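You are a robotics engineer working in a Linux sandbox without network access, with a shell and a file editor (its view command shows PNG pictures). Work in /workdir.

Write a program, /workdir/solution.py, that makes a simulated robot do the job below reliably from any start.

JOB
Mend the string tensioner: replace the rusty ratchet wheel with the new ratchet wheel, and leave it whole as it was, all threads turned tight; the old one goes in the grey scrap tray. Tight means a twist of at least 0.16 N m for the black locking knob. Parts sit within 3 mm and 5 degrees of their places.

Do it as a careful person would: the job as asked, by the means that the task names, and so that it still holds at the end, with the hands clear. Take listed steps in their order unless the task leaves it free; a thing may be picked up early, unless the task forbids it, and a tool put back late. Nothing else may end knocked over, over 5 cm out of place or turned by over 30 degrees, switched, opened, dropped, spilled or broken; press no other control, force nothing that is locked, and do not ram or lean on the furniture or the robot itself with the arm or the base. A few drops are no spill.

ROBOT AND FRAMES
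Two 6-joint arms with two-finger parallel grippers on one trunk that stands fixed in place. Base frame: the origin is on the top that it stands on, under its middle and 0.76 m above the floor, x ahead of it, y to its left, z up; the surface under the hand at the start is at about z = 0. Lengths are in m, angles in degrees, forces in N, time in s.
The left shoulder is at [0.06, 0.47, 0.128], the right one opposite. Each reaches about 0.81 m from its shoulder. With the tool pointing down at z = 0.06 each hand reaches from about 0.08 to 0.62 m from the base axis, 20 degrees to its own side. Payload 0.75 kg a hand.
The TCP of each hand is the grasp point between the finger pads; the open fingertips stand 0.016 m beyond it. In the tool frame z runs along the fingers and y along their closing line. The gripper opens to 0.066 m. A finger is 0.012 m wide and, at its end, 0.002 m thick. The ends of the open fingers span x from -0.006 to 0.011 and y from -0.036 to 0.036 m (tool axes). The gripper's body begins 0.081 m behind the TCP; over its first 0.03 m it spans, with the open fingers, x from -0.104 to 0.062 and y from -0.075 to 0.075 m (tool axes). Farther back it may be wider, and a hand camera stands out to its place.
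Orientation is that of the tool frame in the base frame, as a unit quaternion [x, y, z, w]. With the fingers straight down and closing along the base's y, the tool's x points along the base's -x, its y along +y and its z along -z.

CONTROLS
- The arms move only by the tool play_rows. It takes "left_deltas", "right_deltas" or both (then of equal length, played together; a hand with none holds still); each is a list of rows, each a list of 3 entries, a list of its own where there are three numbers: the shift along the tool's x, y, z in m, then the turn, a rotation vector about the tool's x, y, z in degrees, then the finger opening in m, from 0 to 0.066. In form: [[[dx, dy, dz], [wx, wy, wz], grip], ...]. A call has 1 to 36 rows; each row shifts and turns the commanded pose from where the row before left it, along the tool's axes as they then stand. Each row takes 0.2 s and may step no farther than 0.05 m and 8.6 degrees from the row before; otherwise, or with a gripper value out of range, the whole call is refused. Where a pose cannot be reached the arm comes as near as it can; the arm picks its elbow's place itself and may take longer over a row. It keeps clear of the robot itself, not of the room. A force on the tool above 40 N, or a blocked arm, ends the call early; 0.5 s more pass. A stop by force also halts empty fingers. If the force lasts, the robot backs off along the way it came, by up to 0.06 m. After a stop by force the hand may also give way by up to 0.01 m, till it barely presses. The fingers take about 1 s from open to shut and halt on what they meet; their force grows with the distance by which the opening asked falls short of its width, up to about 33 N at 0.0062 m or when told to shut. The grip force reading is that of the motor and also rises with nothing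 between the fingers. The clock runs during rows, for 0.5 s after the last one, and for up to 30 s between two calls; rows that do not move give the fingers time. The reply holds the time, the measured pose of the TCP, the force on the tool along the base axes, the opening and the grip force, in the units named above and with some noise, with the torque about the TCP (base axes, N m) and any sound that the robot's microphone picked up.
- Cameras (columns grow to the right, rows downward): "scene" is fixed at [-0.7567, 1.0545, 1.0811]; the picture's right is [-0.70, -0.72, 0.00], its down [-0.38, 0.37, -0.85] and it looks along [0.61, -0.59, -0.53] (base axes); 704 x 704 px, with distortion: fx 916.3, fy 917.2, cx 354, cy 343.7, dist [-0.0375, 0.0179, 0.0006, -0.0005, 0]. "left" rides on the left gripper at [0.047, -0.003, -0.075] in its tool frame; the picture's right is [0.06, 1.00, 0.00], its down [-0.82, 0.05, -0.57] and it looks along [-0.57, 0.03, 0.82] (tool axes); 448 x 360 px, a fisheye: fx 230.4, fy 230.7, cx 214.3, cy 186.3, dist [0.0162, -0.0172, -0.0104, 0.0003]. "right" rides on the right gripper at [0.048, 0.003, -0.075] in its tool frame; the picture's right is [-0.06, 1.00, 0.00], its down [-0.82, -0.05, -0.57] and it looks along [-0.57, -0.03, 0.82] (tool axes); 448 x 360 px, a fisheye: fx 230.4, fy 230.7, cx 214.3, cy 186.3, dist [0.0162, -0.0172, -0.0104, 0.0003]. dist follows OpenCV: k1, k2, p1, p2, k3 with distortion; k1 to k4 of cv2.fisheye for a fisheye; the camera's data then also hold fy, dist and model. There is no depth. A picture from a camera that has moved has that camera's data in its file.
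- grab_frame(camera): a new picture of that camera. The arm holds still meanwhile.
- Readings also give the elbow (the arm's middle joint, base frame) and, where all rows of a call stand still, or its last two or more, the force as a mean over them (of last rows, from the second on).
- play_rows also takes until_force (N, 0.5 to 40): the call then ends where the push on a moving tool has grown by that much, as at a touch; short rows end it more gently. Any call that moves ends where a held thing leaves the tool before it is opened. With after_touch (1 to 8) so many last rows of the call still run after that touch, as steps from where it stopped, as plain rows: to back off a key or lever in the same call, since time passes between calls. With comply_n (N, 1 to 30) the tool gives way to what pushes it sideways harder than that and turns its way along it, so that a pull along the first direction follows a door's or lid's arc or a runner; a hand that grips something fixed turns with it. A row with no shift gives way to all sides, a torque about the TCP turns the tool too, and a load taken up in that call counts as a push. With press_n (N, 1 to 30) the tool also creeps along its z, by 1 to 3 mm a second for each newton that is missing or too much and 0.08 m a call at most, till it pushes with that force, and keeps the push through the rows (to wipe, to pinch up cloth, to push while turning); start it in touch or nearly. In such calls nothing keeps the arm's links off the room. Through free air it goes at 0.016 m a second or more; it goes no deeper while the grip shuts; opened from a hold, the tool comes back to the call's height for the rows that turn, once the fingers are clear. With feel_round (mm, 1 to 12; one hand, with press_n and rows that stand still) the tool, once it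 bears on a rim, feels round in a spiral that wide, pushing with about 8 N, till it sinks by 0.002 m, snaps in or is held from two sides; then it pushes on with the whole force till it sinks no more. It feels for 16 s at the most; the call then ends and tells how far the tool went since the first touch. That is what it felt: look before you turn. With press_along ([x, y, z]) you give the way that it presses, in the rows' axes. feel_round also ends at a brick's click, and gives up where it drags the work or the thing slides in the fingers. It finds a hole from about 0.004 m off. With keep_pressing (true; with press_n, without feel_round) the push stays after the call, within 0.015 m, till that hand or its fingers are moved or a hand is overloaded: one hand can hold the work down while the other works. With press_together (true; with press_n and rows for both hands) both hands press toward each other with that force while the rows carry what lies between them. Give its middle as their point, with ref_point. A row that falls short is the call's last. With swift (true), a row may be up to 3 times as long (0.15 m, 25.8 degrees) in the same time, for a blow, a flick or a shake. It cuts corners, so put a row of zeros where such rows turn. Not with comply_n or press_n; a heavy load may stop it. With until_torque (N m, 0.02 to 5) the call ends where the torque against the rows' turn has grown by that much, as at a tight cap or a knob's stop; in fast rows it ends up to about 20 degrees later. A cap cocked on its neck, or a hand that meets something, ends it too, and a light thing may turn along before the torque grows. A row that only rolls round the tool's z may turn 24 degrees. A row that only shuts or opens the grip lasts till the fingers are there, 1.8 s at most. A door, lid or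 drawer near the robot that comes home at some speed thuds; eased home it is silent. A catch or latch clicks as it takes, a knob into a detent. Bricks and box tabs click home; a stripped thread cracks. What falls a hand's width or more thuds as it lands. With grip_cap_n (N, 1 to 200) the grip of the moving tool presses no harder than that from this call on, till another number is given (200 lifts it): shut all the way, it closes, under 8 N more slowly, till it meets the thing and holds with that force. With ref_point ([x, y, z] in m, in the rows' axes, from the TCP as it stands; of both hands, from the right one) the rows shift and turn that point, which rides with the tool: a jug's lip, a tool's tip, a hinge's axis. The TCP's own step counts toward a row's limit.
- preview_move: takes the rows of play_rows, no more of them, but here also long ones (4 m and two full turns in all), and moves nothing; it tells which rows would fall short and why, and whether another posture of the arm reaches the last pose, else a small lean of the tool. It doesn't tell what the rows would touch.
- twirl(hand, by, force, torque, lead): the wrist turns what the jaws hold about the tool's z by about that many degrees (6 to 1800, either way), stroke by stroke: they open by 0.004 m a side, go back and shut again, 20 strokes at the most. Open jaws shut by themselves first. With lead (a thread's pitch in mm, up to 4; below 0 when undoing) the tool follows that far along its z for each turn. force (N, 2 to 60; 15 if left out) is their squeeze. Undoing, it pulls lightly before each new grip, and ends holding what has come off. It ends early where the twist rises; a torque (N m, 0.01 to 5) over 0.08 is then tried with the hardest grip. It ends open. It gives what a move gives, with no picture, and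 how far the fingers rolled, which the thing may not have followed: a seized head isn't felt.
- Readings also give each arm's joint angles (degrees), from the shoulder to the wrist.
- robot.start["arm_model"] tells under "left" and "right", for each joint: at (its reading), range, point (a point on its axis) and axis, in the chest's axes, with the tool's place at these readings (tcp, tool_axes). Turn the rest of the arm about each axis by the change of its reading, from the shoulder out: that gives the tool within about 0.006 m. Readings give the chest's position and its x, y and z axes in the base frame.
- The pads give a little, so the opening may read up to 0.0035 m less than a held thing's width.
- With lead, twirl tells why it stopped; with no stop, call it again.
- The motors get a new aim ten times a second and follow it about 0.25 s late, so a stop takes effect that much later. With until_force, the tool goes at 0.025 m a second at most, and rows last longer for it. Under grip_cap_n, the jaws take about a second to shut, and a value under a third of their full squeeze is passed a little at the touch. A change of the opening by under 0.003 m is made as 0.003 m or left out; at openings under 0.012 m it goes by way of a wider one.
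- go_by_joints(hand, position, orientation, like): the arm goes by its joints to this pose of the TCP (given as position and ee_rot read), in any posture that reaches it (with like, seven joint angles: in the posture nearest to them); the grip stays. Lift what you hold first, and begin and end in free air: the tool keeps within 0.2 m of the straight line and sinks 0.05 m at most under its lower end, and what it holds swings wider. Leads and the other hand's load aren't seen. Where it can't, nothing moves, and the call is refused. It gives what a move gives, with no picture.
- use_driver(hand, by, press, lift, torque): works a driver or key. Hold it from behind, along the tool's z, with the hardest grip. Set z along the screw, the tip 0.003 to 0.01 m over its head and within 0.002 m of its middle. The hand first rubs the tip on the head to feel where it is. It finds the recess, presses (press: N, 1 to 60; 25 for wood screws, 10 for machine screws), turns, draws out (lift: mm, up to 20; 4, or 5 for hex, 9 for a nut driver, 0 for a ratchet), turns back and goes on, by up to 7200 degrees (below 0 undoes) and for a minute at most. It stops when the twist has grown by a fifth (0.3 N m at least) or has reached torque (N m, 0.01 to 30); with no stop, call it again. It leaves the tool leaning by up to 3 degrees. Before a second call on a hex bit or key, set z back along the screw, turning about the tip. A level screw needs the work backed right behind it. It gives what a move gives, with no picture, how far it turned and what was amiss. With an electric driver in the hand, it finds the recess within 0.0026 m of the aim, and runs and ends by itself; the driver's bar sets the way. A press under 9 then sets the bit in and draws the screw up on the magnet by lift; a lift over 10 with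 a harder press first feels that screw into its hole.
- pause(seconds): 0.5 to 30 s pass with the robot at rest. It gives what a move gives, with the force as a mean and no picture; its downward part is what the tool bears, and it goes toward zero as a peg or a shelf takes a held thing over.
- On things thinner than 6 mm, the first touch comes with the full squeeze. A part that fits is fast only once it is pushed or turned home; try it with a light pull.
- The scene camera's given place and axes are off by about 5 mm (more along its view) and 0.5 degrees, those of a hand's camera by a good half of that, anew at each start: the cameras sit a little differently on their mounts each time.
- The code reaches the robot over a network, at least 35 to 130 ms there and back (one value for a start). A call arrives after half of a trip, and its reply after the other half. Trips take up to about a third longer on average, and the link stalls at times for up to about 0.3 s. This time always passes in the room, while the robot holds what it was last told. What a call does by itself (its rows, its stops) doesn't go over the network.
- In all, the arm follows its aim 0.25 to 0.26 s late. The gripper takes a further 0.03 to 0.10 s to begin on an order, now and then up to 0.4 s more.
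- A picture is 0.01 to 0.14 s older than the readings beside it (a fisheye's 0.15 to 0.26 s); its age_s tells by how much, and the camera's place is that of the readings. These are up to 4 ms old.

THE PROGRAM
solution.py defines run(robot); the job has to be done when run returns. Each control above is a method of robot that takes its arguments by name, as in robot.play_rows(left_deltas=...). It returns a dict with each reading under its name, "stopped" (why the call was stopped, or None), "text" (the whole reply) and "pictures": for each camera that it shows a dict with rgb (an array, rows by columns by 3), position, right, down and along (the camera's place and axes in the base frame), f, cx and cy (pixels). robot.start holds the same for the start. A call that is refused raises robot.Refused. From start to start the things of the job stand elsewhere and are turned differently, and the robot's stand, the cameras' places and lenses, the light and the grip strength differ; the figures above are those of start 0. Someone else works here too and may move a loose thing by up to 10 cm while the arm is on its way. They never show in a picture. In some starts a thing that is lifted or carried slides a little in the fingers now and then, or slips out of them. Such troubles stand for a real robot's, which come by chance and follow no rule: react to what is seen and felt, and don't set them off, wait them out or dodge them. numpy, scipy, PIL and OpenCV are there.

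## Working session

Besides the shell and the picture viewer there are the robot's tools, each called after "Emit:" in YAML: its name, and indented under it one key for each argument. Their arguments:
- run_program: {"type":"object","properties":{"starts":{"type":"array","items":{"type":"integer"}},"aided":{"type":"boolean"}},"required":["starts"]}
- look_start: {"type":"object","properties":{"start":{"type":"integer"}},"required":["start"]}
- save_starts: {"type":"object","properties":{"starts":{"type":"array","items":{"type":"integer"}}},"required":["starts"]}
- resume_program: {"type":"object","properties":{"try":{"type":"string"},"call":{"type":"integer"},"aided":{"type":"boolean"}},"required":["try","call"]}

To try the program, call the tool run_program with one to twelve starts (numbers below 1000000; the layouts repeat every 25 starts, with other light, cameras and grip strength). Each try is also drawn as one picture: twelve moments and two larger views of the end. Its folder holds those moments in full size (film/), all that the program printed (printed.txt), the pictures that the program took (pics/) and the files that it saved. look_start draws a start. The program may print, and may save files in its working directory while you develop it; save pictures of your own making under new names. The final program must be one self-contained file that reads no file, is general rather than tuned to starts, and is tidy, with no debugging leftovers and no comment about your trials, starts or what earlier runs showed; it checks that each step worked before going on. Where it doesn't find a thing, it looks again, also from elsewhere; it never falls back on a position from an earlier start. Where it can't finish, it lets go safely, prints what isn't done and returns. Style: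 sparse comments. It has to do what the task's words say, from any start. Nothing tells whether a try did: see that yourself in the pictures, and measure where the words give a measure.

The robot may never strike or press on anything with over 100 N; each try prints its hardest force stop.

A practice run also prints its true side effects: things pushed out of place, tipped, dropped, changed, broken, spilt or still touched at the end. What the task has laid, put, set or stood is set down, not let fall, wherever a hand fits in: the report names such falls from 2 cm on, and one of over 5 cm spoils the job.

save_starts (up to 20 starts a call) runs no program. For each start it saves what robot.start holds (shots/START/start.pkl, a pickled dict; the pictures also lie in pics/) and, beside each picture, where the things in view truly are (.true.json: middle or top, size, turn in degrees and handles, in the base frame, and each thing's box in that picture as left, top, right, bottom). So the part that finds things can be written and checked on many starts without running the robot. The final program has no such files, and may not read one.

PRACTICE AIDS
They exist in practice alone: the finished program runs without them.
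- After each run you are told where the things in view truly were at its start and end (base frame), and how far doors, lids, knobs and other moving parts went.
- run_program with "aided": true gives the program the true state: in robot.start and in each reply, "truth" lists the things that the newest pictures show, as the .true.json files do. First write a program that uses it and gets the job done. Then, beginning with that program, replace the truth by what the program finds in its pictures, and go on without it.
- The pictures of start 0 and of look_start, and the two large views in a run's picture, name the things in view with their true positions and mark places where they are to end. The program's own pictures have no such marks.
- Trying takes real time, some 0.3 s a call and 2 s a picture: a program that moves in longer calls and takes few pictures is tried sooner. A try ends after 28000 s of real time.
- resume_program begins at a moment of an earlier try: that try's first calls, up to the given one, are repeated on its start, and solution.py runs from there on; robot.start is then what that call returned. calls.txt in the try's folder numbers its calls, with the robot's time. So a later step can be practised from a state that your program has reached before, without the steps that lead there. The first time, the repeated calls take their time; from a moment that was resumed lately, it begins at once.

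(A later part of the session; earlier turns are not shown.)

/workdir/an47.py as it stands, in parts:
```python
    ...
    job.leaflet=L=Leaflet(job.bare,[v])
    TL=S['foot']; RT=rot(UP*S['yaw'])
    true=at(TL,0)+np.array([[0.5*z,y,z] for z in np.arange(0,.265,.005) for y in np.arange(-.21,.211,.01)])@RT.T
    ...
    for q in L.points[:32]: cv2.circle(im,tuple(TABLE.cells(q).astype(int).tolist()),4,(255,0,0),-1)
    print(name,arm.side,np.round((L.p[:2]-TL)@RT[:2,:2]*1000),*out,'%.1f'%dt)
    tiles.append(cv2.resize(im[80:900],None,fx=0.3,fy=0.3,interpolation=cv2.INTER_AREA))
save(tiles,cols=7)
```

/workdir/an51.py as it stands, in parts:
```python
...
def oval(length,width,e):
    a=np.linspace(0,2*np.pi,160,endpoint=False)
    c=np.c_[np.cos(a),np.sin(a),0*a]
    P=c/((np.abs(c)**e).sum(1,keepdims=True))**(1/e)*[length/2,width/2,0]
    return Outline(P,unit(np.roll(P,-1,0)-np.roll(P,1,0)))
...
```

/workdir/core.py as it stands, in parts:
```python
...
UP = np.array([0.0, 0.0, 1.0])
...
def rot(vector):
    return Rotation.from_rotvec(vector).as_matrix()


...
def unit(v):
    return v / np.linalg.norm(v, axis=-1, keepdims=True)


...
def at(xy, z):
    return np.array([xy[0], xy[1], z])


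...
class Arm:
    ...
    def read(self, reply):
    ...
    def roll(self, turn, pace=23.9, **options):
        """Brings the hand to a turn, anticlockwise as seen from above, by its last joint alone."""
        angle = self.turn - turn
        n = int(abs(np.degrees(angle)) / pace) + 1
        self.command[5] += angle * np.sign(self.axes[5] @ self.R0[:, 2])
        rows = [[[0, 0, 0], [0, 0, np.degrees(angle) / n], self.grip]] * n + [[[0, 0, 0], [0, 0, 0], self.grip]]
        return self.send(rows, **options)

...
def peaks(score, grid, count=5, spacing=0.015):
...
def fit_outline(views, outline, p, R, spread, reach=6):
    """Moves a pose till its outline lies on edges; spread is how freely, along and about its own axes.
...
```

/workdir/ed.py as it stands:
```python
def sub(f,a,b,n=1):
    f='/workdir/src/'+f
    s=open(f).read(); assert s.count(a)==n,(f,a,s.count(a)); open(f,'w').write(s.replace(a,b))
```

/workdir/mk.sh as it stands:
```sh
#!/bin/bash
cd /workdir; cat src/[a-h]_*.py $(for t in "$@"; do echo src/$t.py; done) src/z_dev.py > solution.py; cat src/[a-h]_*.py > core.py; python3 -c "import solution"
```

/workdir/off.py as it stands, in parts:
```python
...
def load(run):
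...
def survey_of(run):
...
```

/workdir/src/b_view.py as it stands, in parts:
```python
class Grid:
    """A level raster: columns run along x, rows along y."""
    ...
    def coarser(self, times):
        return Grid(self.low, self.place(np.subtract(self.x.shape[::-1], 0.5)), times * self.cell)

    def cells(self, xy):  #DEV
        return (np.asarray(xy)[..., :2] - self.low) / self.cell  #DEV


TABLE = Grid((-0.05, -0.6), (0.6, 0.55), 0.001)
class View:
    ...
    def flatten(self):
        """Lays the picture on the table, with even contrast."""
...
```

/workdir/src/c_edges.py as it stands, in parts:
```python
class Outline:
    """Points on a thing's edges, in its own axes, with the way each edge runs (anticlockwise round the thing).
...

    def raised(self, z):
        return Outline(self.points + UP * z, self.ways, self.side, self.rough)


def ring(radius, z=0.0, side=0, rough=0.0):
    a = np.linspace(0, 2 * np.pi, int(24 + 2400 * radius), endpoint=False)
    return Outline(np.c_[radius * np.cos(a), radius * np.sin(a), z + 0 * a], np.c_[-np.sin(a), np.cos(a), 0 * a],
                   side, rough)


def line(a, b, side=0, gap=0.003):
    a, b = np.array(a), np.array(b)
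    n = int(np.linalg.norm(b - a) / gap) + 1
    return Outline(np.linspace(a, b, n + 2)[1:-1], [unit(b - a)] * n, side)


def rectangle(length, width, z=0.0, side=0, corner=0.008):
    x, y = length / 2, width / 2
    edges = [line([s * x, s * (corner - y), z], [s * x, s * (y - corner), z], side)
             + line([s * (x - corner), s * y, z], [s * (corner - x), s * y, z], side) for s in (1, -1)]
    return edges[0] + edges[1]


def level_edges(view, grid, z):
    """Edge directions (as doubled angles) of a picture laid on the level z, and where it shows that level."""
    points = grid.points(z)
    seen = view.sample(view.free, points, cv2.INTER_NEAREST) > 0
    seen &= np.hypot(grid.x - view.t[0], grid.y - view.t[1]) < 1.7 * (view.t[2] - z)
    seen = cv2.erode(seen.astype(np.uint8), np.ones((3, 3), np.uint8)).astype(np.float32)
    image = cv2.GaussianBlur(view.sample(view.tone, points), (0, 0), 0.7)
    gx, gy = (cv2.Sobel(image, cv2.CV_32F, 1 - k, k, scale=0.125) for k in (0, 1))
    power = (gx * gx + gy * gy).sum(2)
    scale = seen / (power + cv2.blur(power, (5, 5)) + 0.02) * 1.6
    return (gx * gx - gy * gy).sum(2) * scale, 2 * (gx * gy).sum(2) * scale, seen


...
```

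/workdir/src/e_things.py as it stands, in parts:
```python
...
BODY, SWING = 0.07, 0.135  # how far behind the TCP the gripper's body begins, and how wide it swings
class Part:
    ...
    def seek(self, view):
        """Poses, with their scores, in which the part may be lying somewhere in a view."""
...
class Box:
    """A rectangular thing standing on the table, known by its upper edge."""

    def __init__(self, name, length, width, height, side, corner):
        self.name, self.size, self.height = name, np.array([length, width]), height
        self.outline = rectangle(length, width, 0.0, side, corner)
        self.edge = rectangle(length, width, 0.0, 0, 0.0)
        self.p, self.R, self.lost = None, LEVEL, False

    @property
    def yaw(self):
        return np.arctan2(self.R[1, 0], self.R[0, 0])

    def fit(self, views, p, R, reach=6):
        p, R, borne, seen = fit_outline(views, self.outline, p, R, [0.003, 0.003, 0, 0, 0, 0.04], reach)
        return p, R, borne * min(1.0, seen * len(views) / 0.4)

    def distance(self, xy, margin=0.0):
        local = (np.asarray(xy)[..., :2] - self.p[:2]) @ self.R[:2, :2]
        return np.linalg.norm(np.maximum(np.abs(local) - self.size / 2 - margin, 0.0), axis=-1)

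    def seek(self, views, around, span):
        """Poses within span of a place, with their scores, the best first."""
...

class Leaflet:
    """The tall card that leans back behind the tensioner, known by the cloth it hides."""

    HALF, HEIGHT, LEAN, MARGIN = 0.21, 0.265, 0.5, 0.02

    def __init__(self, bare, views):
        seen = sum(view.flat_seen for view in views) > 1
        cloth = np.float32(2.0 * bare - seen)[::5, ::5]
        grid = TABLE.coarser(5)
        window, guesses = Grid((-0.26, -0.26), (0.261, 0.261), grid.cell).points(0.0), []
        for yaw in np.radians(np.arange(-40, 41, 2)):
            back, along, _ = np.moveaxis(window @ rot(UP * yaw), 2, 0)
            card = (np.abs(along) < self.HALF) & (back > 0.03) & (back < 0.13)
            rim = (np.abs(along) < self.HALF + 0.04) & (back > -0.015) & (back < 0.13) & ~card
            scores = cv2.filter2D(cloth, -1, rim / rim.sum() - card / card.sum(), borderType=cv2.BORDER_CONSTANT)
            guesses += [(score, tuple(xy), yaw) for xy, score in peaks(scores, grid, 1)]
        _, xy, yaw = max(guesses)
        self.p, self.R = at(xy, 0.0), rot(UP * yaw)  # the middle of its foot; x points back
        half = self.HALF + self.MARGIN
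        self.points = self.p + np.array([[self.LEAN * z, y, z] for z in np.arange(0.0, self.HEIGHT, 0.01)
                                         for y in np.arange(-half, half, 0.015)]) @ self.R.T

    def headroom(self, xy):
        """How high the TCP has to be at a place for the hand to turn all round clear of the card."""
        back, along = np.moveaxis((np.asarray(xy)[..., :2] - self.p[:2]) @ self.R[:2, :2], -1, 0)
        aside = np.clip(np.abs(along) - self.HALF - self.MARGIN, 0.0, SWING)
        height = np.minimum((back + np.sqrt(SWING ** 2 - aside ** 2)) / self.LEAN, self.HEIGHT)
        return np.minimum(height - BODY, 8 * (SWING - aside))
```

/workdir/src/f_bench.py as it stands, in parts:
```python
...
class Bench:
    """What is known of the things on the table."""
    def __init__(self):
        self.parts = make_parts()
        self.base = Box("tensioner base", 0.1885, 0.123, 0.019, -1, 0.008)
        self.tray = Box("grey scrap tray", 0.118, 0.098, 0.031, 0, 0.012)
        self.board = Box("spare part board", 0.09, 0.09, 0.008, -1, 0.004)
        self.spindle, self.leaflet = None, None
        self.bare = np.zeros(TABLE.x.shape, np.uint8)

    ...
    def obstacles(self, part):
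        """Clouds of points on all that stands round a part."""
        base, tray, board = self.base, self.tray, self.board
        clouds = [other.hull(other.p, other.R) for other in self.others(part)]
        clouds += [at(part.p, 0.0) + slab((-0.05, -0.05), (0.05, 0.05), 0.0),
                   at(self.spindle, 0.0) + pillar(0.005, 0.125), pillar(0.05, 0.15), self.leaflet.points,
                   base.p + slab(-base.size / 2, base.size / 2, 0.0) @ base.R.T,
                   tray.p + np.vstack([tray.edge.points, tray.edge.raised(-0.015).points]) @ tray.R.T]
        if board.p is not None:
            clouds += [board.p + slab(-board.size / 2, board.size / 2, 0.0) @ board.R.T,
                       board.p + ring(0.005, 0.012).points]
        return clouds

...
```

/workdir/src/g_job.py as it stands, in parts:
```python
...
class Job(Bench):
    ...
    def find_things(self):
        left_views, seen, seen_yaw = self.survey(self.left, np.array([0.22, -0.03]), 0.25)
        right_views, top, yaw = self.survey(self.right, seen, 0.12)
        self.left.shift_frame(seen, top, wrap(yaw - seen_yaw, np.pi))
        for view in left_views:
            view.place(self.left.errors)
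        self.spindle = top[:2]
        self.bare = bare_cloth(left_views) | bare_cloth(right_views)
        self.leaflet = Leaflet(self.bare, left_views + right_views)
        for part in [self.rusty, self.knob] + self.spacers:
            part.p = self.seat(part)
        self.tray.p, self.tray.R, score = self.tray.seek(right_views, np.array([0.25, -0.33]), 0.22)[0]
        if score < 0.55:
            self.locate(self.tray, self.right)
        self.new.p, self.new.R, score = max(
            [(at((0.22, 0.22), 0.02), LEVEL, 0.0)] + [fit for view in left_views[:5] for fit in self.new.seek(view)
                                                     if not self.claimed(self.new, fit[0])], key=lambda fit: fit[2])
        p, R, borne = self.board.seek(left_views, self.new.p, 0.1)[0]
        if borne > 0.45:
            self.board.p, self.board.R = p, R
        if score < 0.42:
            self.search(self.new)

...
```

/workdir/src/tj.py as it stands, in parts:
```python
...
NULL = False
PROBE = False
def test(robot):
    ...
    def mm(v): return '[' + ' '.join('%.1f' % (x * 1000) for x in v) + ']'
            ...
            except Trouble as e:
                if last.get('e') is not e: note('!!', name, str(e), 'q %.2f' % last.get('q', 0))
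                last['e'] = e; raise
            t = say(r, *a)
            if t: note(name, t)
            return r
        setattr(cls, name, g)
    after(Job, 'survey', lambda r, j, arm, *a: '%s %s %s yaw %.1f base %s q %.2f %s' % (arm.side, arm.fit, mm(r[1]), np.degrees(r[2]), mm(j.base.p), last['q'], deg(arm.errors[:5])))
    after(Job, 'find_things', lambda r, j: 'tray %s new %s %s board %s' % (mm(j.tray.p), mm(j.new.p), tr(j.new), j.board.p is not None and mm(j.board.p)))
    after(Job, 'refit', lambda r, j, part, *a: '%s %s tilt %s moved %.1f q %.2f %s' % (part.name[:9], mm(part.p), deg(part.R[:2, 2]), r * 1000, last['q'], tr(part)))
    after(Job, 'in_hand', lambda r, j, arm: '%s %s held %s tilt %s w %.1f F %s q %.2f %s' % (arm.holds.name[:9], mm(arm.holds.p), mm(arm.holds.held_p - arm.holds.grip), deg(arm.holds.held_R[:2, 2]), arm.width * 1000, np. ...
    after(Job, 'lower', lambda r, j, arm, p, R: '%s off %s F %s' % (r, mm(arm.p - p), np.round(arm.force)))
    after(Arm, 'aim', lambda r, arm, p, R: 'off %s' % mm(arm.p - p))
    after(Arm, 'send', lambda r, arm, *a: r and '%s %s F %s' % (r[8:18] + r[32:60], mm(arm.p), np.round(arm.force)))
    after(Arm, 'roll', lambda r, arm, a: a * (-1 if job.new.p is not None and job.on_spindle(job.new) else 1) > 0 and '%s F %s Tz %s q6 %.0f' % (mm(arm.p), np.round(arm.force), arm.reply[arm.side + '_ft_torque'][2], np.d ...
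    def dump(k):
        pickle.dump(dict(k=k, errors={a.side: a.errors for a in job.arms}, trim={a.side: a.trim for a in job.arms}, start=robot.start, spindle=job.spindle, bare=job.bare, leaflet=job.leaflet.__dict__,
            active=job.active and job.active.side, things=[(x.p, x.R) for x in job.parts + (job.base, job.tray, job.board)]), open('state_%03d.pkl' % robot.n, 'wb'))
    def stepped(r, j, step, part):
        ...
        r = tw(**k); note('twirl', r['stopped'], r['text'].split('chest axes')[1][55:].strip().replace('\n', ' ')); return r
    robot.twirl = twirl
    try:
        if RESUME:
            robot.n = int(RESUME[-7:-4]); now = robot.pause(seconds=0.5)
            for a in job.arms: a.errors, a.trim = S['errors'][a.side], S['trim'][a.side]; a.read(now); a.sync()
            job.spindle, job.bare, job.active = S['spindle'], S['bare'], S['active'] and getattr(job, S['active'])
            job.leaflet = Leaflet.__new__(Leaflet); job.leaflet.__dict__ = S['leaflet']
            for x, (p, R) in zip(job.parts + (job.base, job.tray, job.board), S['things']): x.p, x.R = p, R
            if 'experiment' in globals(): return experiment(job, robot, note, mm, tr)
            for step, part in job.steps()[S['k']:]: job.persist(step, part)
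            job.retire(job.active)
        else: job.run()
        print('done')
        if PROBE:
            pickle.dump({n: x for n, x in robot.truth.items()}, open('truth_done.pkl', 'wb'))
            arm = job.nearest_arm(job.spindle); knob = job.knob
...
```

View /workdir/v/a.png

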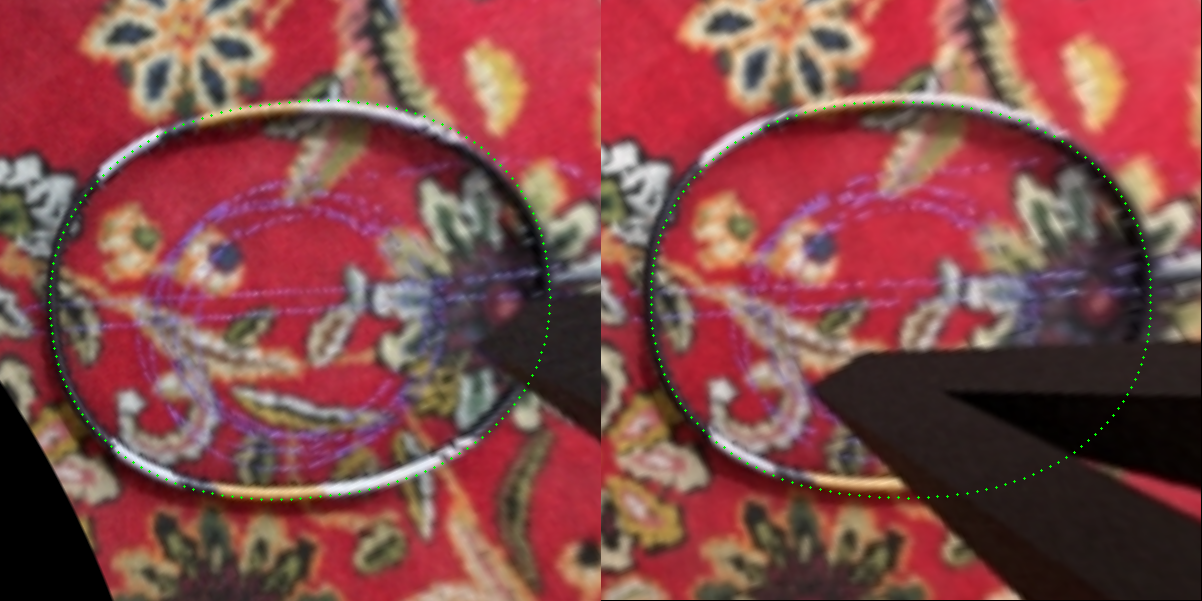

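```bash
cd /workdir && python3 - <<'E'
from ed import sub
sub('b_view.py','''    def cells(self, xy):  #DEV
        return (np.asarray(xy)[..., :2] - self.low) / self.cell  #DEV
''','''    def cells(self, xy):
        return (np.asarray(xy)[..., :2] - self.low) / self.cell
''')
sub('c_edges.py','''def level_edges(''','''def oval(length, width, fullness=2.2):
    circle = unit(ring(0.06).points)
    points = circle / np.linalg.norm(circle, fullness, axis=1, keepdims=True) * [length / 2, width / 2, 0]
    return Outline(points, unit(np.roll(points, -1, 0) - np.roll(points, 1, 0)))


def level_edges(''')
sub('e_things.py','''    """A rectangular thing standing on the table, known by its upper edge."""

    def __init__(self, name, length, width, height, side, corner):
        self.name, self.size, self.height = name, np.array([length, width]), height
        self.outline = rectangle(length, width, 0.0, side, corner)
        self.edge = rectangle(length, width, 0.0, 0, 0.0)
''','''    """A flat thing on the table, known by its upper edge: a rectangle, or an oval if it has no corners."""

    def __init__(self, name, length, width, height, side=0, corner=None):
        self.name, self.size, self.height = name, np.array([length, width]), height
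        self.outline = rectangle(length, width, side, corner) if corner else oval(length, width)
        self.edge = rectangle(length, width) if corner else self.outline
''')
sub('c_edges.py','''def rectangle(length, width, z=0.0, side=0, corner=0.008):
    x, y = length / 2, width / 2
    edges = [line([s * x, s * (corner - y), z], [s * x, s * (y - corner), z], side)
             + line([s * (x - corner), s * y, z], [s * (corner - x), s * y, z], side) for s in (1, -1)]
''','''def rectangle(length, width, side=0, corner=0.0):
    x, y = length / 2, width / 2
    edges = [line([s * x, s * (corner - y), 0], [s * x, s * (y - corner), 0], side)
             + line([s * (x - corner), s * y, 0], [s * (corner - x), s * y, 0], side) for s in (1, -1)]
''')
sub('e_things.py','''    def fit(self, views, p, R, reach=6):
''','''    @property
    def rim(self):
        return self.p + self.edge.points @ self.R.T

    def fit(self, views, p, R, reach=6):
''')
sub('f_bench.py','''        self.spindle, self.leaflet = None, None
''','''        self.racket = Box("racket's head", 0.25, 0.198, 0.012)
        self.spindle, self.leaflet = None, None
''')
sub('f_bench.py','''                   tray.p + np.vstack([tray.edge.points, tray.edge.raised(-0.015).points]) @ tray.R.T]
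''','''                   np.vstack([tray.rim, tray.rim - UP * 0.015])]
        if self.racket.p is not None:
            clouds.append(self.racket.rim)
''')
sub('c_edges.py','''
    def raised(self, z):
        return Outline(self.points + UP * z, self.ways, self.side, self.rough)
''','')
sub('g_job.py','''        self.leaflet = Leaflet(self.bare, left_views + right_views)
''','''        self.leaflet = Leaflet(self.bare, left_views + right_views)
        p, R, score = self.racket.seek(left_views, np.array([0.4, 0.3]), 0.22)[0]
        if score > 0.5:
            self.racket.p, self.racket.R = p, R
            cv2.fillConvexPoly(self.bare, TABLE.cells(self.racket.rim).astype(np.int32), 0)
''')
sub('tj.py','job.parts + (job.base, job.tray, job.board)]','job.parts + (job.base, job.tray, job.board, job.racket)]')
sub('tj.py','zip(job.parts + (job.base, job.tray, job.board),','zip(job.parts + (job.base, job.tray, job.board, job.racket),')
sub('tj.py',"board %s' % (mm(j.tray.p)","board %s racket %s' % (mm(j.tray.p)")
sub('tj.py',"j.board.p is not None and mm(j.board.p)))","j.board.p is not None and mm(j.board.p), j.racket.p is not None and mm(j.racket.p)))")
E
./mk.sh tj; grep -n "raised\|rectangle(" src/[a-h]*.py; cat > an52.py <<'E'
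from off import *
import gc
D=pickle.load(open('v/leaf.pkl','rb')); done=set()
for name in D:
    lay=int(name.split('start')[1])%25
    if lay in done: continue
    done.add(lay)
    S,V,T=survey_of(name); b=Bench().racket
    r=b.seek([v for v in V if v.arm.side=='left'],np.array([0.4,0.3]),0.22)[0]
    f=b.seek([v for v in V if v.arm.side=='right'],np.array([0.3,-0.3]),0.22)[0]
    x=T.get('green-grip racket'); D[name]['racket']=r
    print(name,np.round(r[0][:2],3),'%.2f'%r[2],'false %.2f'%f[2],x and np.round(np.array(x['centre'][:2])-r[0][:2],2),flush=True); gc.collect()
pickle.dump(D,open('v/leaf.pkl','wb'))
E
python3 an52.py
python3 - <<'E'
s=open('/workdir/an47.py').read()
s=s.replace("    TL=S['foot']","    job.racket.p,job.racket.R,_=S['racket']; cv2.fillConvexPoly(job.bare, TABLE.cells(job.racket.rim).astype(np.int32), 0)\n    TL=S['foot']").replace("im[80:900]","im[80:1100]").replace("    print(name","    if arm.side=='right': continue\n    print(name").replace("fx=0.3,fy=0.3","fx=0.42,fy=0.42")
open('/workdir/an47l.py','w').write(s)
E
python3 an47l.py
```

```text
src/c_edges.py:32:def rectangle(length, width, side=0, corner=0.0):
src/e_things.py:114:        self.outline = rectangle(length, width, side, corner) if corner else oval(length, width)
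src/e_things.py:115:        self.edge = rectangle(length, width) if corner else self.outline
022_start1 [0.38 0.37] 0.66 false 0.25 [ 0.22 -0.03]
022_start10 [0.49 0.36] 0.72 false 0.27 None
022_start12 [0.37 0.32] 0.66 false 0.25 [ 0.23 -0.02]
022_start13 [0.54 0.31] 0.73 false 0.34 None
022_start14 [0.49 0.36] 0.71 false 0.34 None
022_start16 [0.44 0.31] 0.64 false 0.23 [ 0.21 -0.02]
022_start18 [0.49 0.32] 0.69 false 0.26 None
022_start19 [0.51 0.35] 0.69 false 0.25 None
022_start20 [0.51 0.35] 0.71 false 0.29 None
022_start21 [0.47 0.37] 0.69 false 0.25 None
022_start6 [0.48 0.37] 0.70 false 0.28 None
022_start7 [0.48 0.37] 0.71 false 0.35 None
023_start23 [0.51 0.35] 0.73 false 0.35 None
023_start25 [0.48 0.37] 0.74 false 0.31 None
023_start27 [0.41 0.36] 0.68 false 0.24 [ 0.19 -0.01]
023_start28 [0.43 0.36] 0.67 false 0.28 [ 0.22 -0.02]
023_start29 [0.49 0.36] 0.72 false 0.26 None
023_start33 [0.4 0.3] 0.65 false 0.23 [ 0.2  -0.01]
023_start34 [0.5  0.36] 0.73 false 0.31 None
023_start40 [0.36 0.35] 0.64 false 0.29 [ 0.19 -0.01]
023_start47 [0.39 0.36] 0.68 false 0.27 [ 0.21 -0.02]
023_start55 [0.52 0.34] 0.71 false 0.26 None
024_start74 [0.49 0.36] 0.70 false 0.36 None
026_start86 [0.43 0.37] 0.66 false 0.28 None
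022_start14 left [ 2. -3.] 152/31/7 175/28/22 220/29/-67 140/30/0 118/28/22 0.4
022_start19 left [ -0. -15.] 145/41/0 139/41/7 233/25/67 123/32/-14 70/27/37 0.4
023_start28 left [-2. -2.] 278/28/37 266/24/-29 237/29/-7 85/32/29 42/32/30 0.4
023_start29 left [ 4. -2.] 179/30/0 246/38/-22 150/20/67 177/27/0 50/23/-37 0.4
023_start40 left [-13. -27.] 54/27/15 20/22/29 1/22/14 56/30/-22 37/26/15 0.4
```

View /workdir/v/a.png

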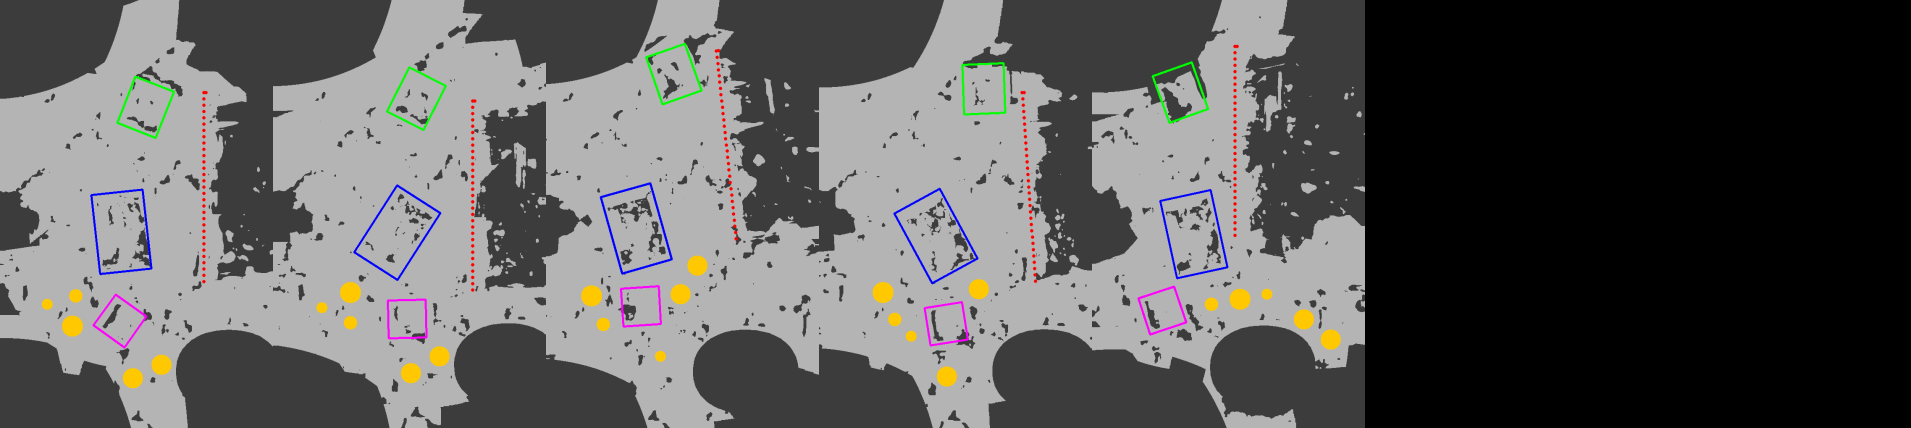

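```bash
cd /workdir && python3 - <<'E'
from ed import sub
s=open('src/e_things.py').read()
s=s[:s.index('\n\nclass Leaflet')]+'''

class Leaflet:
    """The tall card that leans back behind the tensioner. Its pose is that of the middle of its foot, x pointing back."""

    HALF, HEIGHT, LEAN, MARGIN = 0.21, 0.265, 0.5, 0.015

    def __init__(self, bare, views):
        p, R = self.guess(bare, views)
        end, slope = np.array([0.0, self.HALF, 0.0]), np.array([self.LEAN, 0.0, 1.0])
        edges = [line(a, b, gap=0.01) for a, b in
                 ((-end, end), (end, end + self.HEIGHT * slope), (-end + self.HEIGHT * slope, -end))]
        self.p, self.R, _, _ = max((fit_outline(views, edges[0] + edges[1] + edges[2], p + R @ [0, y, 0], R,
                                                [0.02, 0.02, 0, 0, 0, 0.07], reach=16)
                                    for y in np.linspace(-0.045, 0.045, 7)), key=lambda fit: fit[2])
        self.points = self.p + np.array([z * slope + k * (1 + self.MARGIN / self.HALF) * end
                                         for z in np.arange(0.0, self.HEIGHT, 0.01)
                                         for k in np.linspace(-1, 1, 31)]) @ self.R.T

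    def guess(self, bare, views):
        """A rough pose, from the cloth that the card hides."""
        cloth = np.float32(2.0 * bare - (sum(view.flat_seen for view in views) > 1))[::5, ::5]
        grid = TABLE.coarser(5)
        window, guesses = Grid((-0.26, -0.26), (0.261, 0.261), grid.cell).points(0.0), []
        for yaw in np.radians(np.arange(-40, 41, 2)):
            back, along, _ = np.moveaxis(window @ rot(UP * yaw), 2, 0)
            card = (np.abs(along) < self.HALF) & (back > 0.03) & (back < 0.13)
            rim = (np.abs(along) < self.HALF + 0.04) & (back > -0.015) & (back < 0.13) & ~card
            scores = cv2.filter2D(cloth, -1, rim / rim.sum() - card / card.sum(), borderType=cv2.BORDER_CONSTANT)
            guesses += [(score, tuple(xy), yaw) for xy, score in peaks(scores, grid, 1)]
        _, xy, yaw = max(guesses)
        return at(xy, 0.0), rot(UP * yaw)

    def headroom(self, xy):
        """How high the TCP has to be at a place for the hand to turn all round clear of the card."""
        back, along = np.moveaxis((np.asarray(xy)[..., :2] - self.p[:2]) @ self.R[:2, :2], -1, 0)
        aside = np.clip(np.abs(along) - self.HALF - self.MARGIN, 0.0, SWING)
        height = np.minimum((back + np.sqrt(SWING ** 2 - aside ** 2)) / self.LEAN, self.HEIGHT)
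        return np.minimum(height - BODY, 8 * (SWING - aside))
'''
open('src/e_things.py','w').write(s)
E
./mk.sh tj; cat > an53.py <<'E'
from off import *
import gc
D=pickle.load(open('v/leaf.pkl','rb')); out=[]
for name in D:
    S,V,T=survey_of(name)
    for v in V: v.flatten()
    t=time.time(); L=Leaflet(S['bare'],V); dt=time.time()-t; yaw=D[name]['yaw']; D[name]['L']=L.__dict__
    out.append('%s %s %.0f'%(name[9:],np.round((L.p[:2]-D[name]['foot'])@rot(UP*yaw)[:2,:2]*1000),np.degrees(np.arctan2(L.R[1,0],L.R[0,0])-yaw))); gc.collect()
print(' | '.join(out),dt)
pickle.dump(D,open('v/leaf.pkl','wb'))
E
timeout 560 python3 an53.py
```

```text
1 [3. 4.] 1 | 10 [ 5. -0.] -0 | 12 [2. 3.] 2 | 13 [  5. -10.] -0 | 14 [5. 2.] 0 | 16 [5. 2.] 0 | 18 [ 5. -1.] 1 | 19 [ 3. -4.] -2 | 20 [ 1. -4.] -1 | 21 [5. 4.] 1 | 6 [5. 2.] 0 | 7 [4. 2.] 2 | 18 [ 5. -1.] 1 | 23 [ 5. -6.] -1 | 25 [6. 3.] 1 | 27 [ 2. -1.] -1 | 28 [6. 2.] -0 | 29 [5. 1.] 1 | 33 [ 3. -1.] -1 | 34 [4. 1.] 1 | 40 [-0. -1.] -1 | 46 [5. 4.] 1 | 47 [3. 0.] 1 | 55 [ 6. -7.] -2 | 18 [ 5. -8.] 1 | 43 [ 5. -3.] 0 | 51 [3. 4.] 1 | 56 [6. 1.] 0 | 57 [4. 1.] 2 | 60 [4. 0.] -0 | 62 [2. 3.] 2 | 63 [5. 1.] -0 | 64 [5. 2.] 0 | 66 [ 5. -7.] 0 | 69 [ 3. -4.] -2 | 74 [ 5. -1.] 1 | 75 [6. 2.] 1 | 76 [3. 3.] 1 | 77 [ 2. -2.] -1 | 78 [6. 2.] -0 | 79 [5. 1.] 1 | 80 [ 6. -6.] -2 | 81 [5. 2.] 0 | 82 [4. 3.] 2 | 83 [ 3. -2.] -1 | 84 [ 5. -1.] 1 | 85 [ 5. -0.] -0 | 86 [4. 2.] 0 0.2689511775970459
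```

```bash
cd /workdir && sed -i 's/^PROBE = False/PROBE = True/' src/tj.py && ./mk.sh tj && rm -rf src_028 && cp -r src src_028
```

```text
(no output)
```

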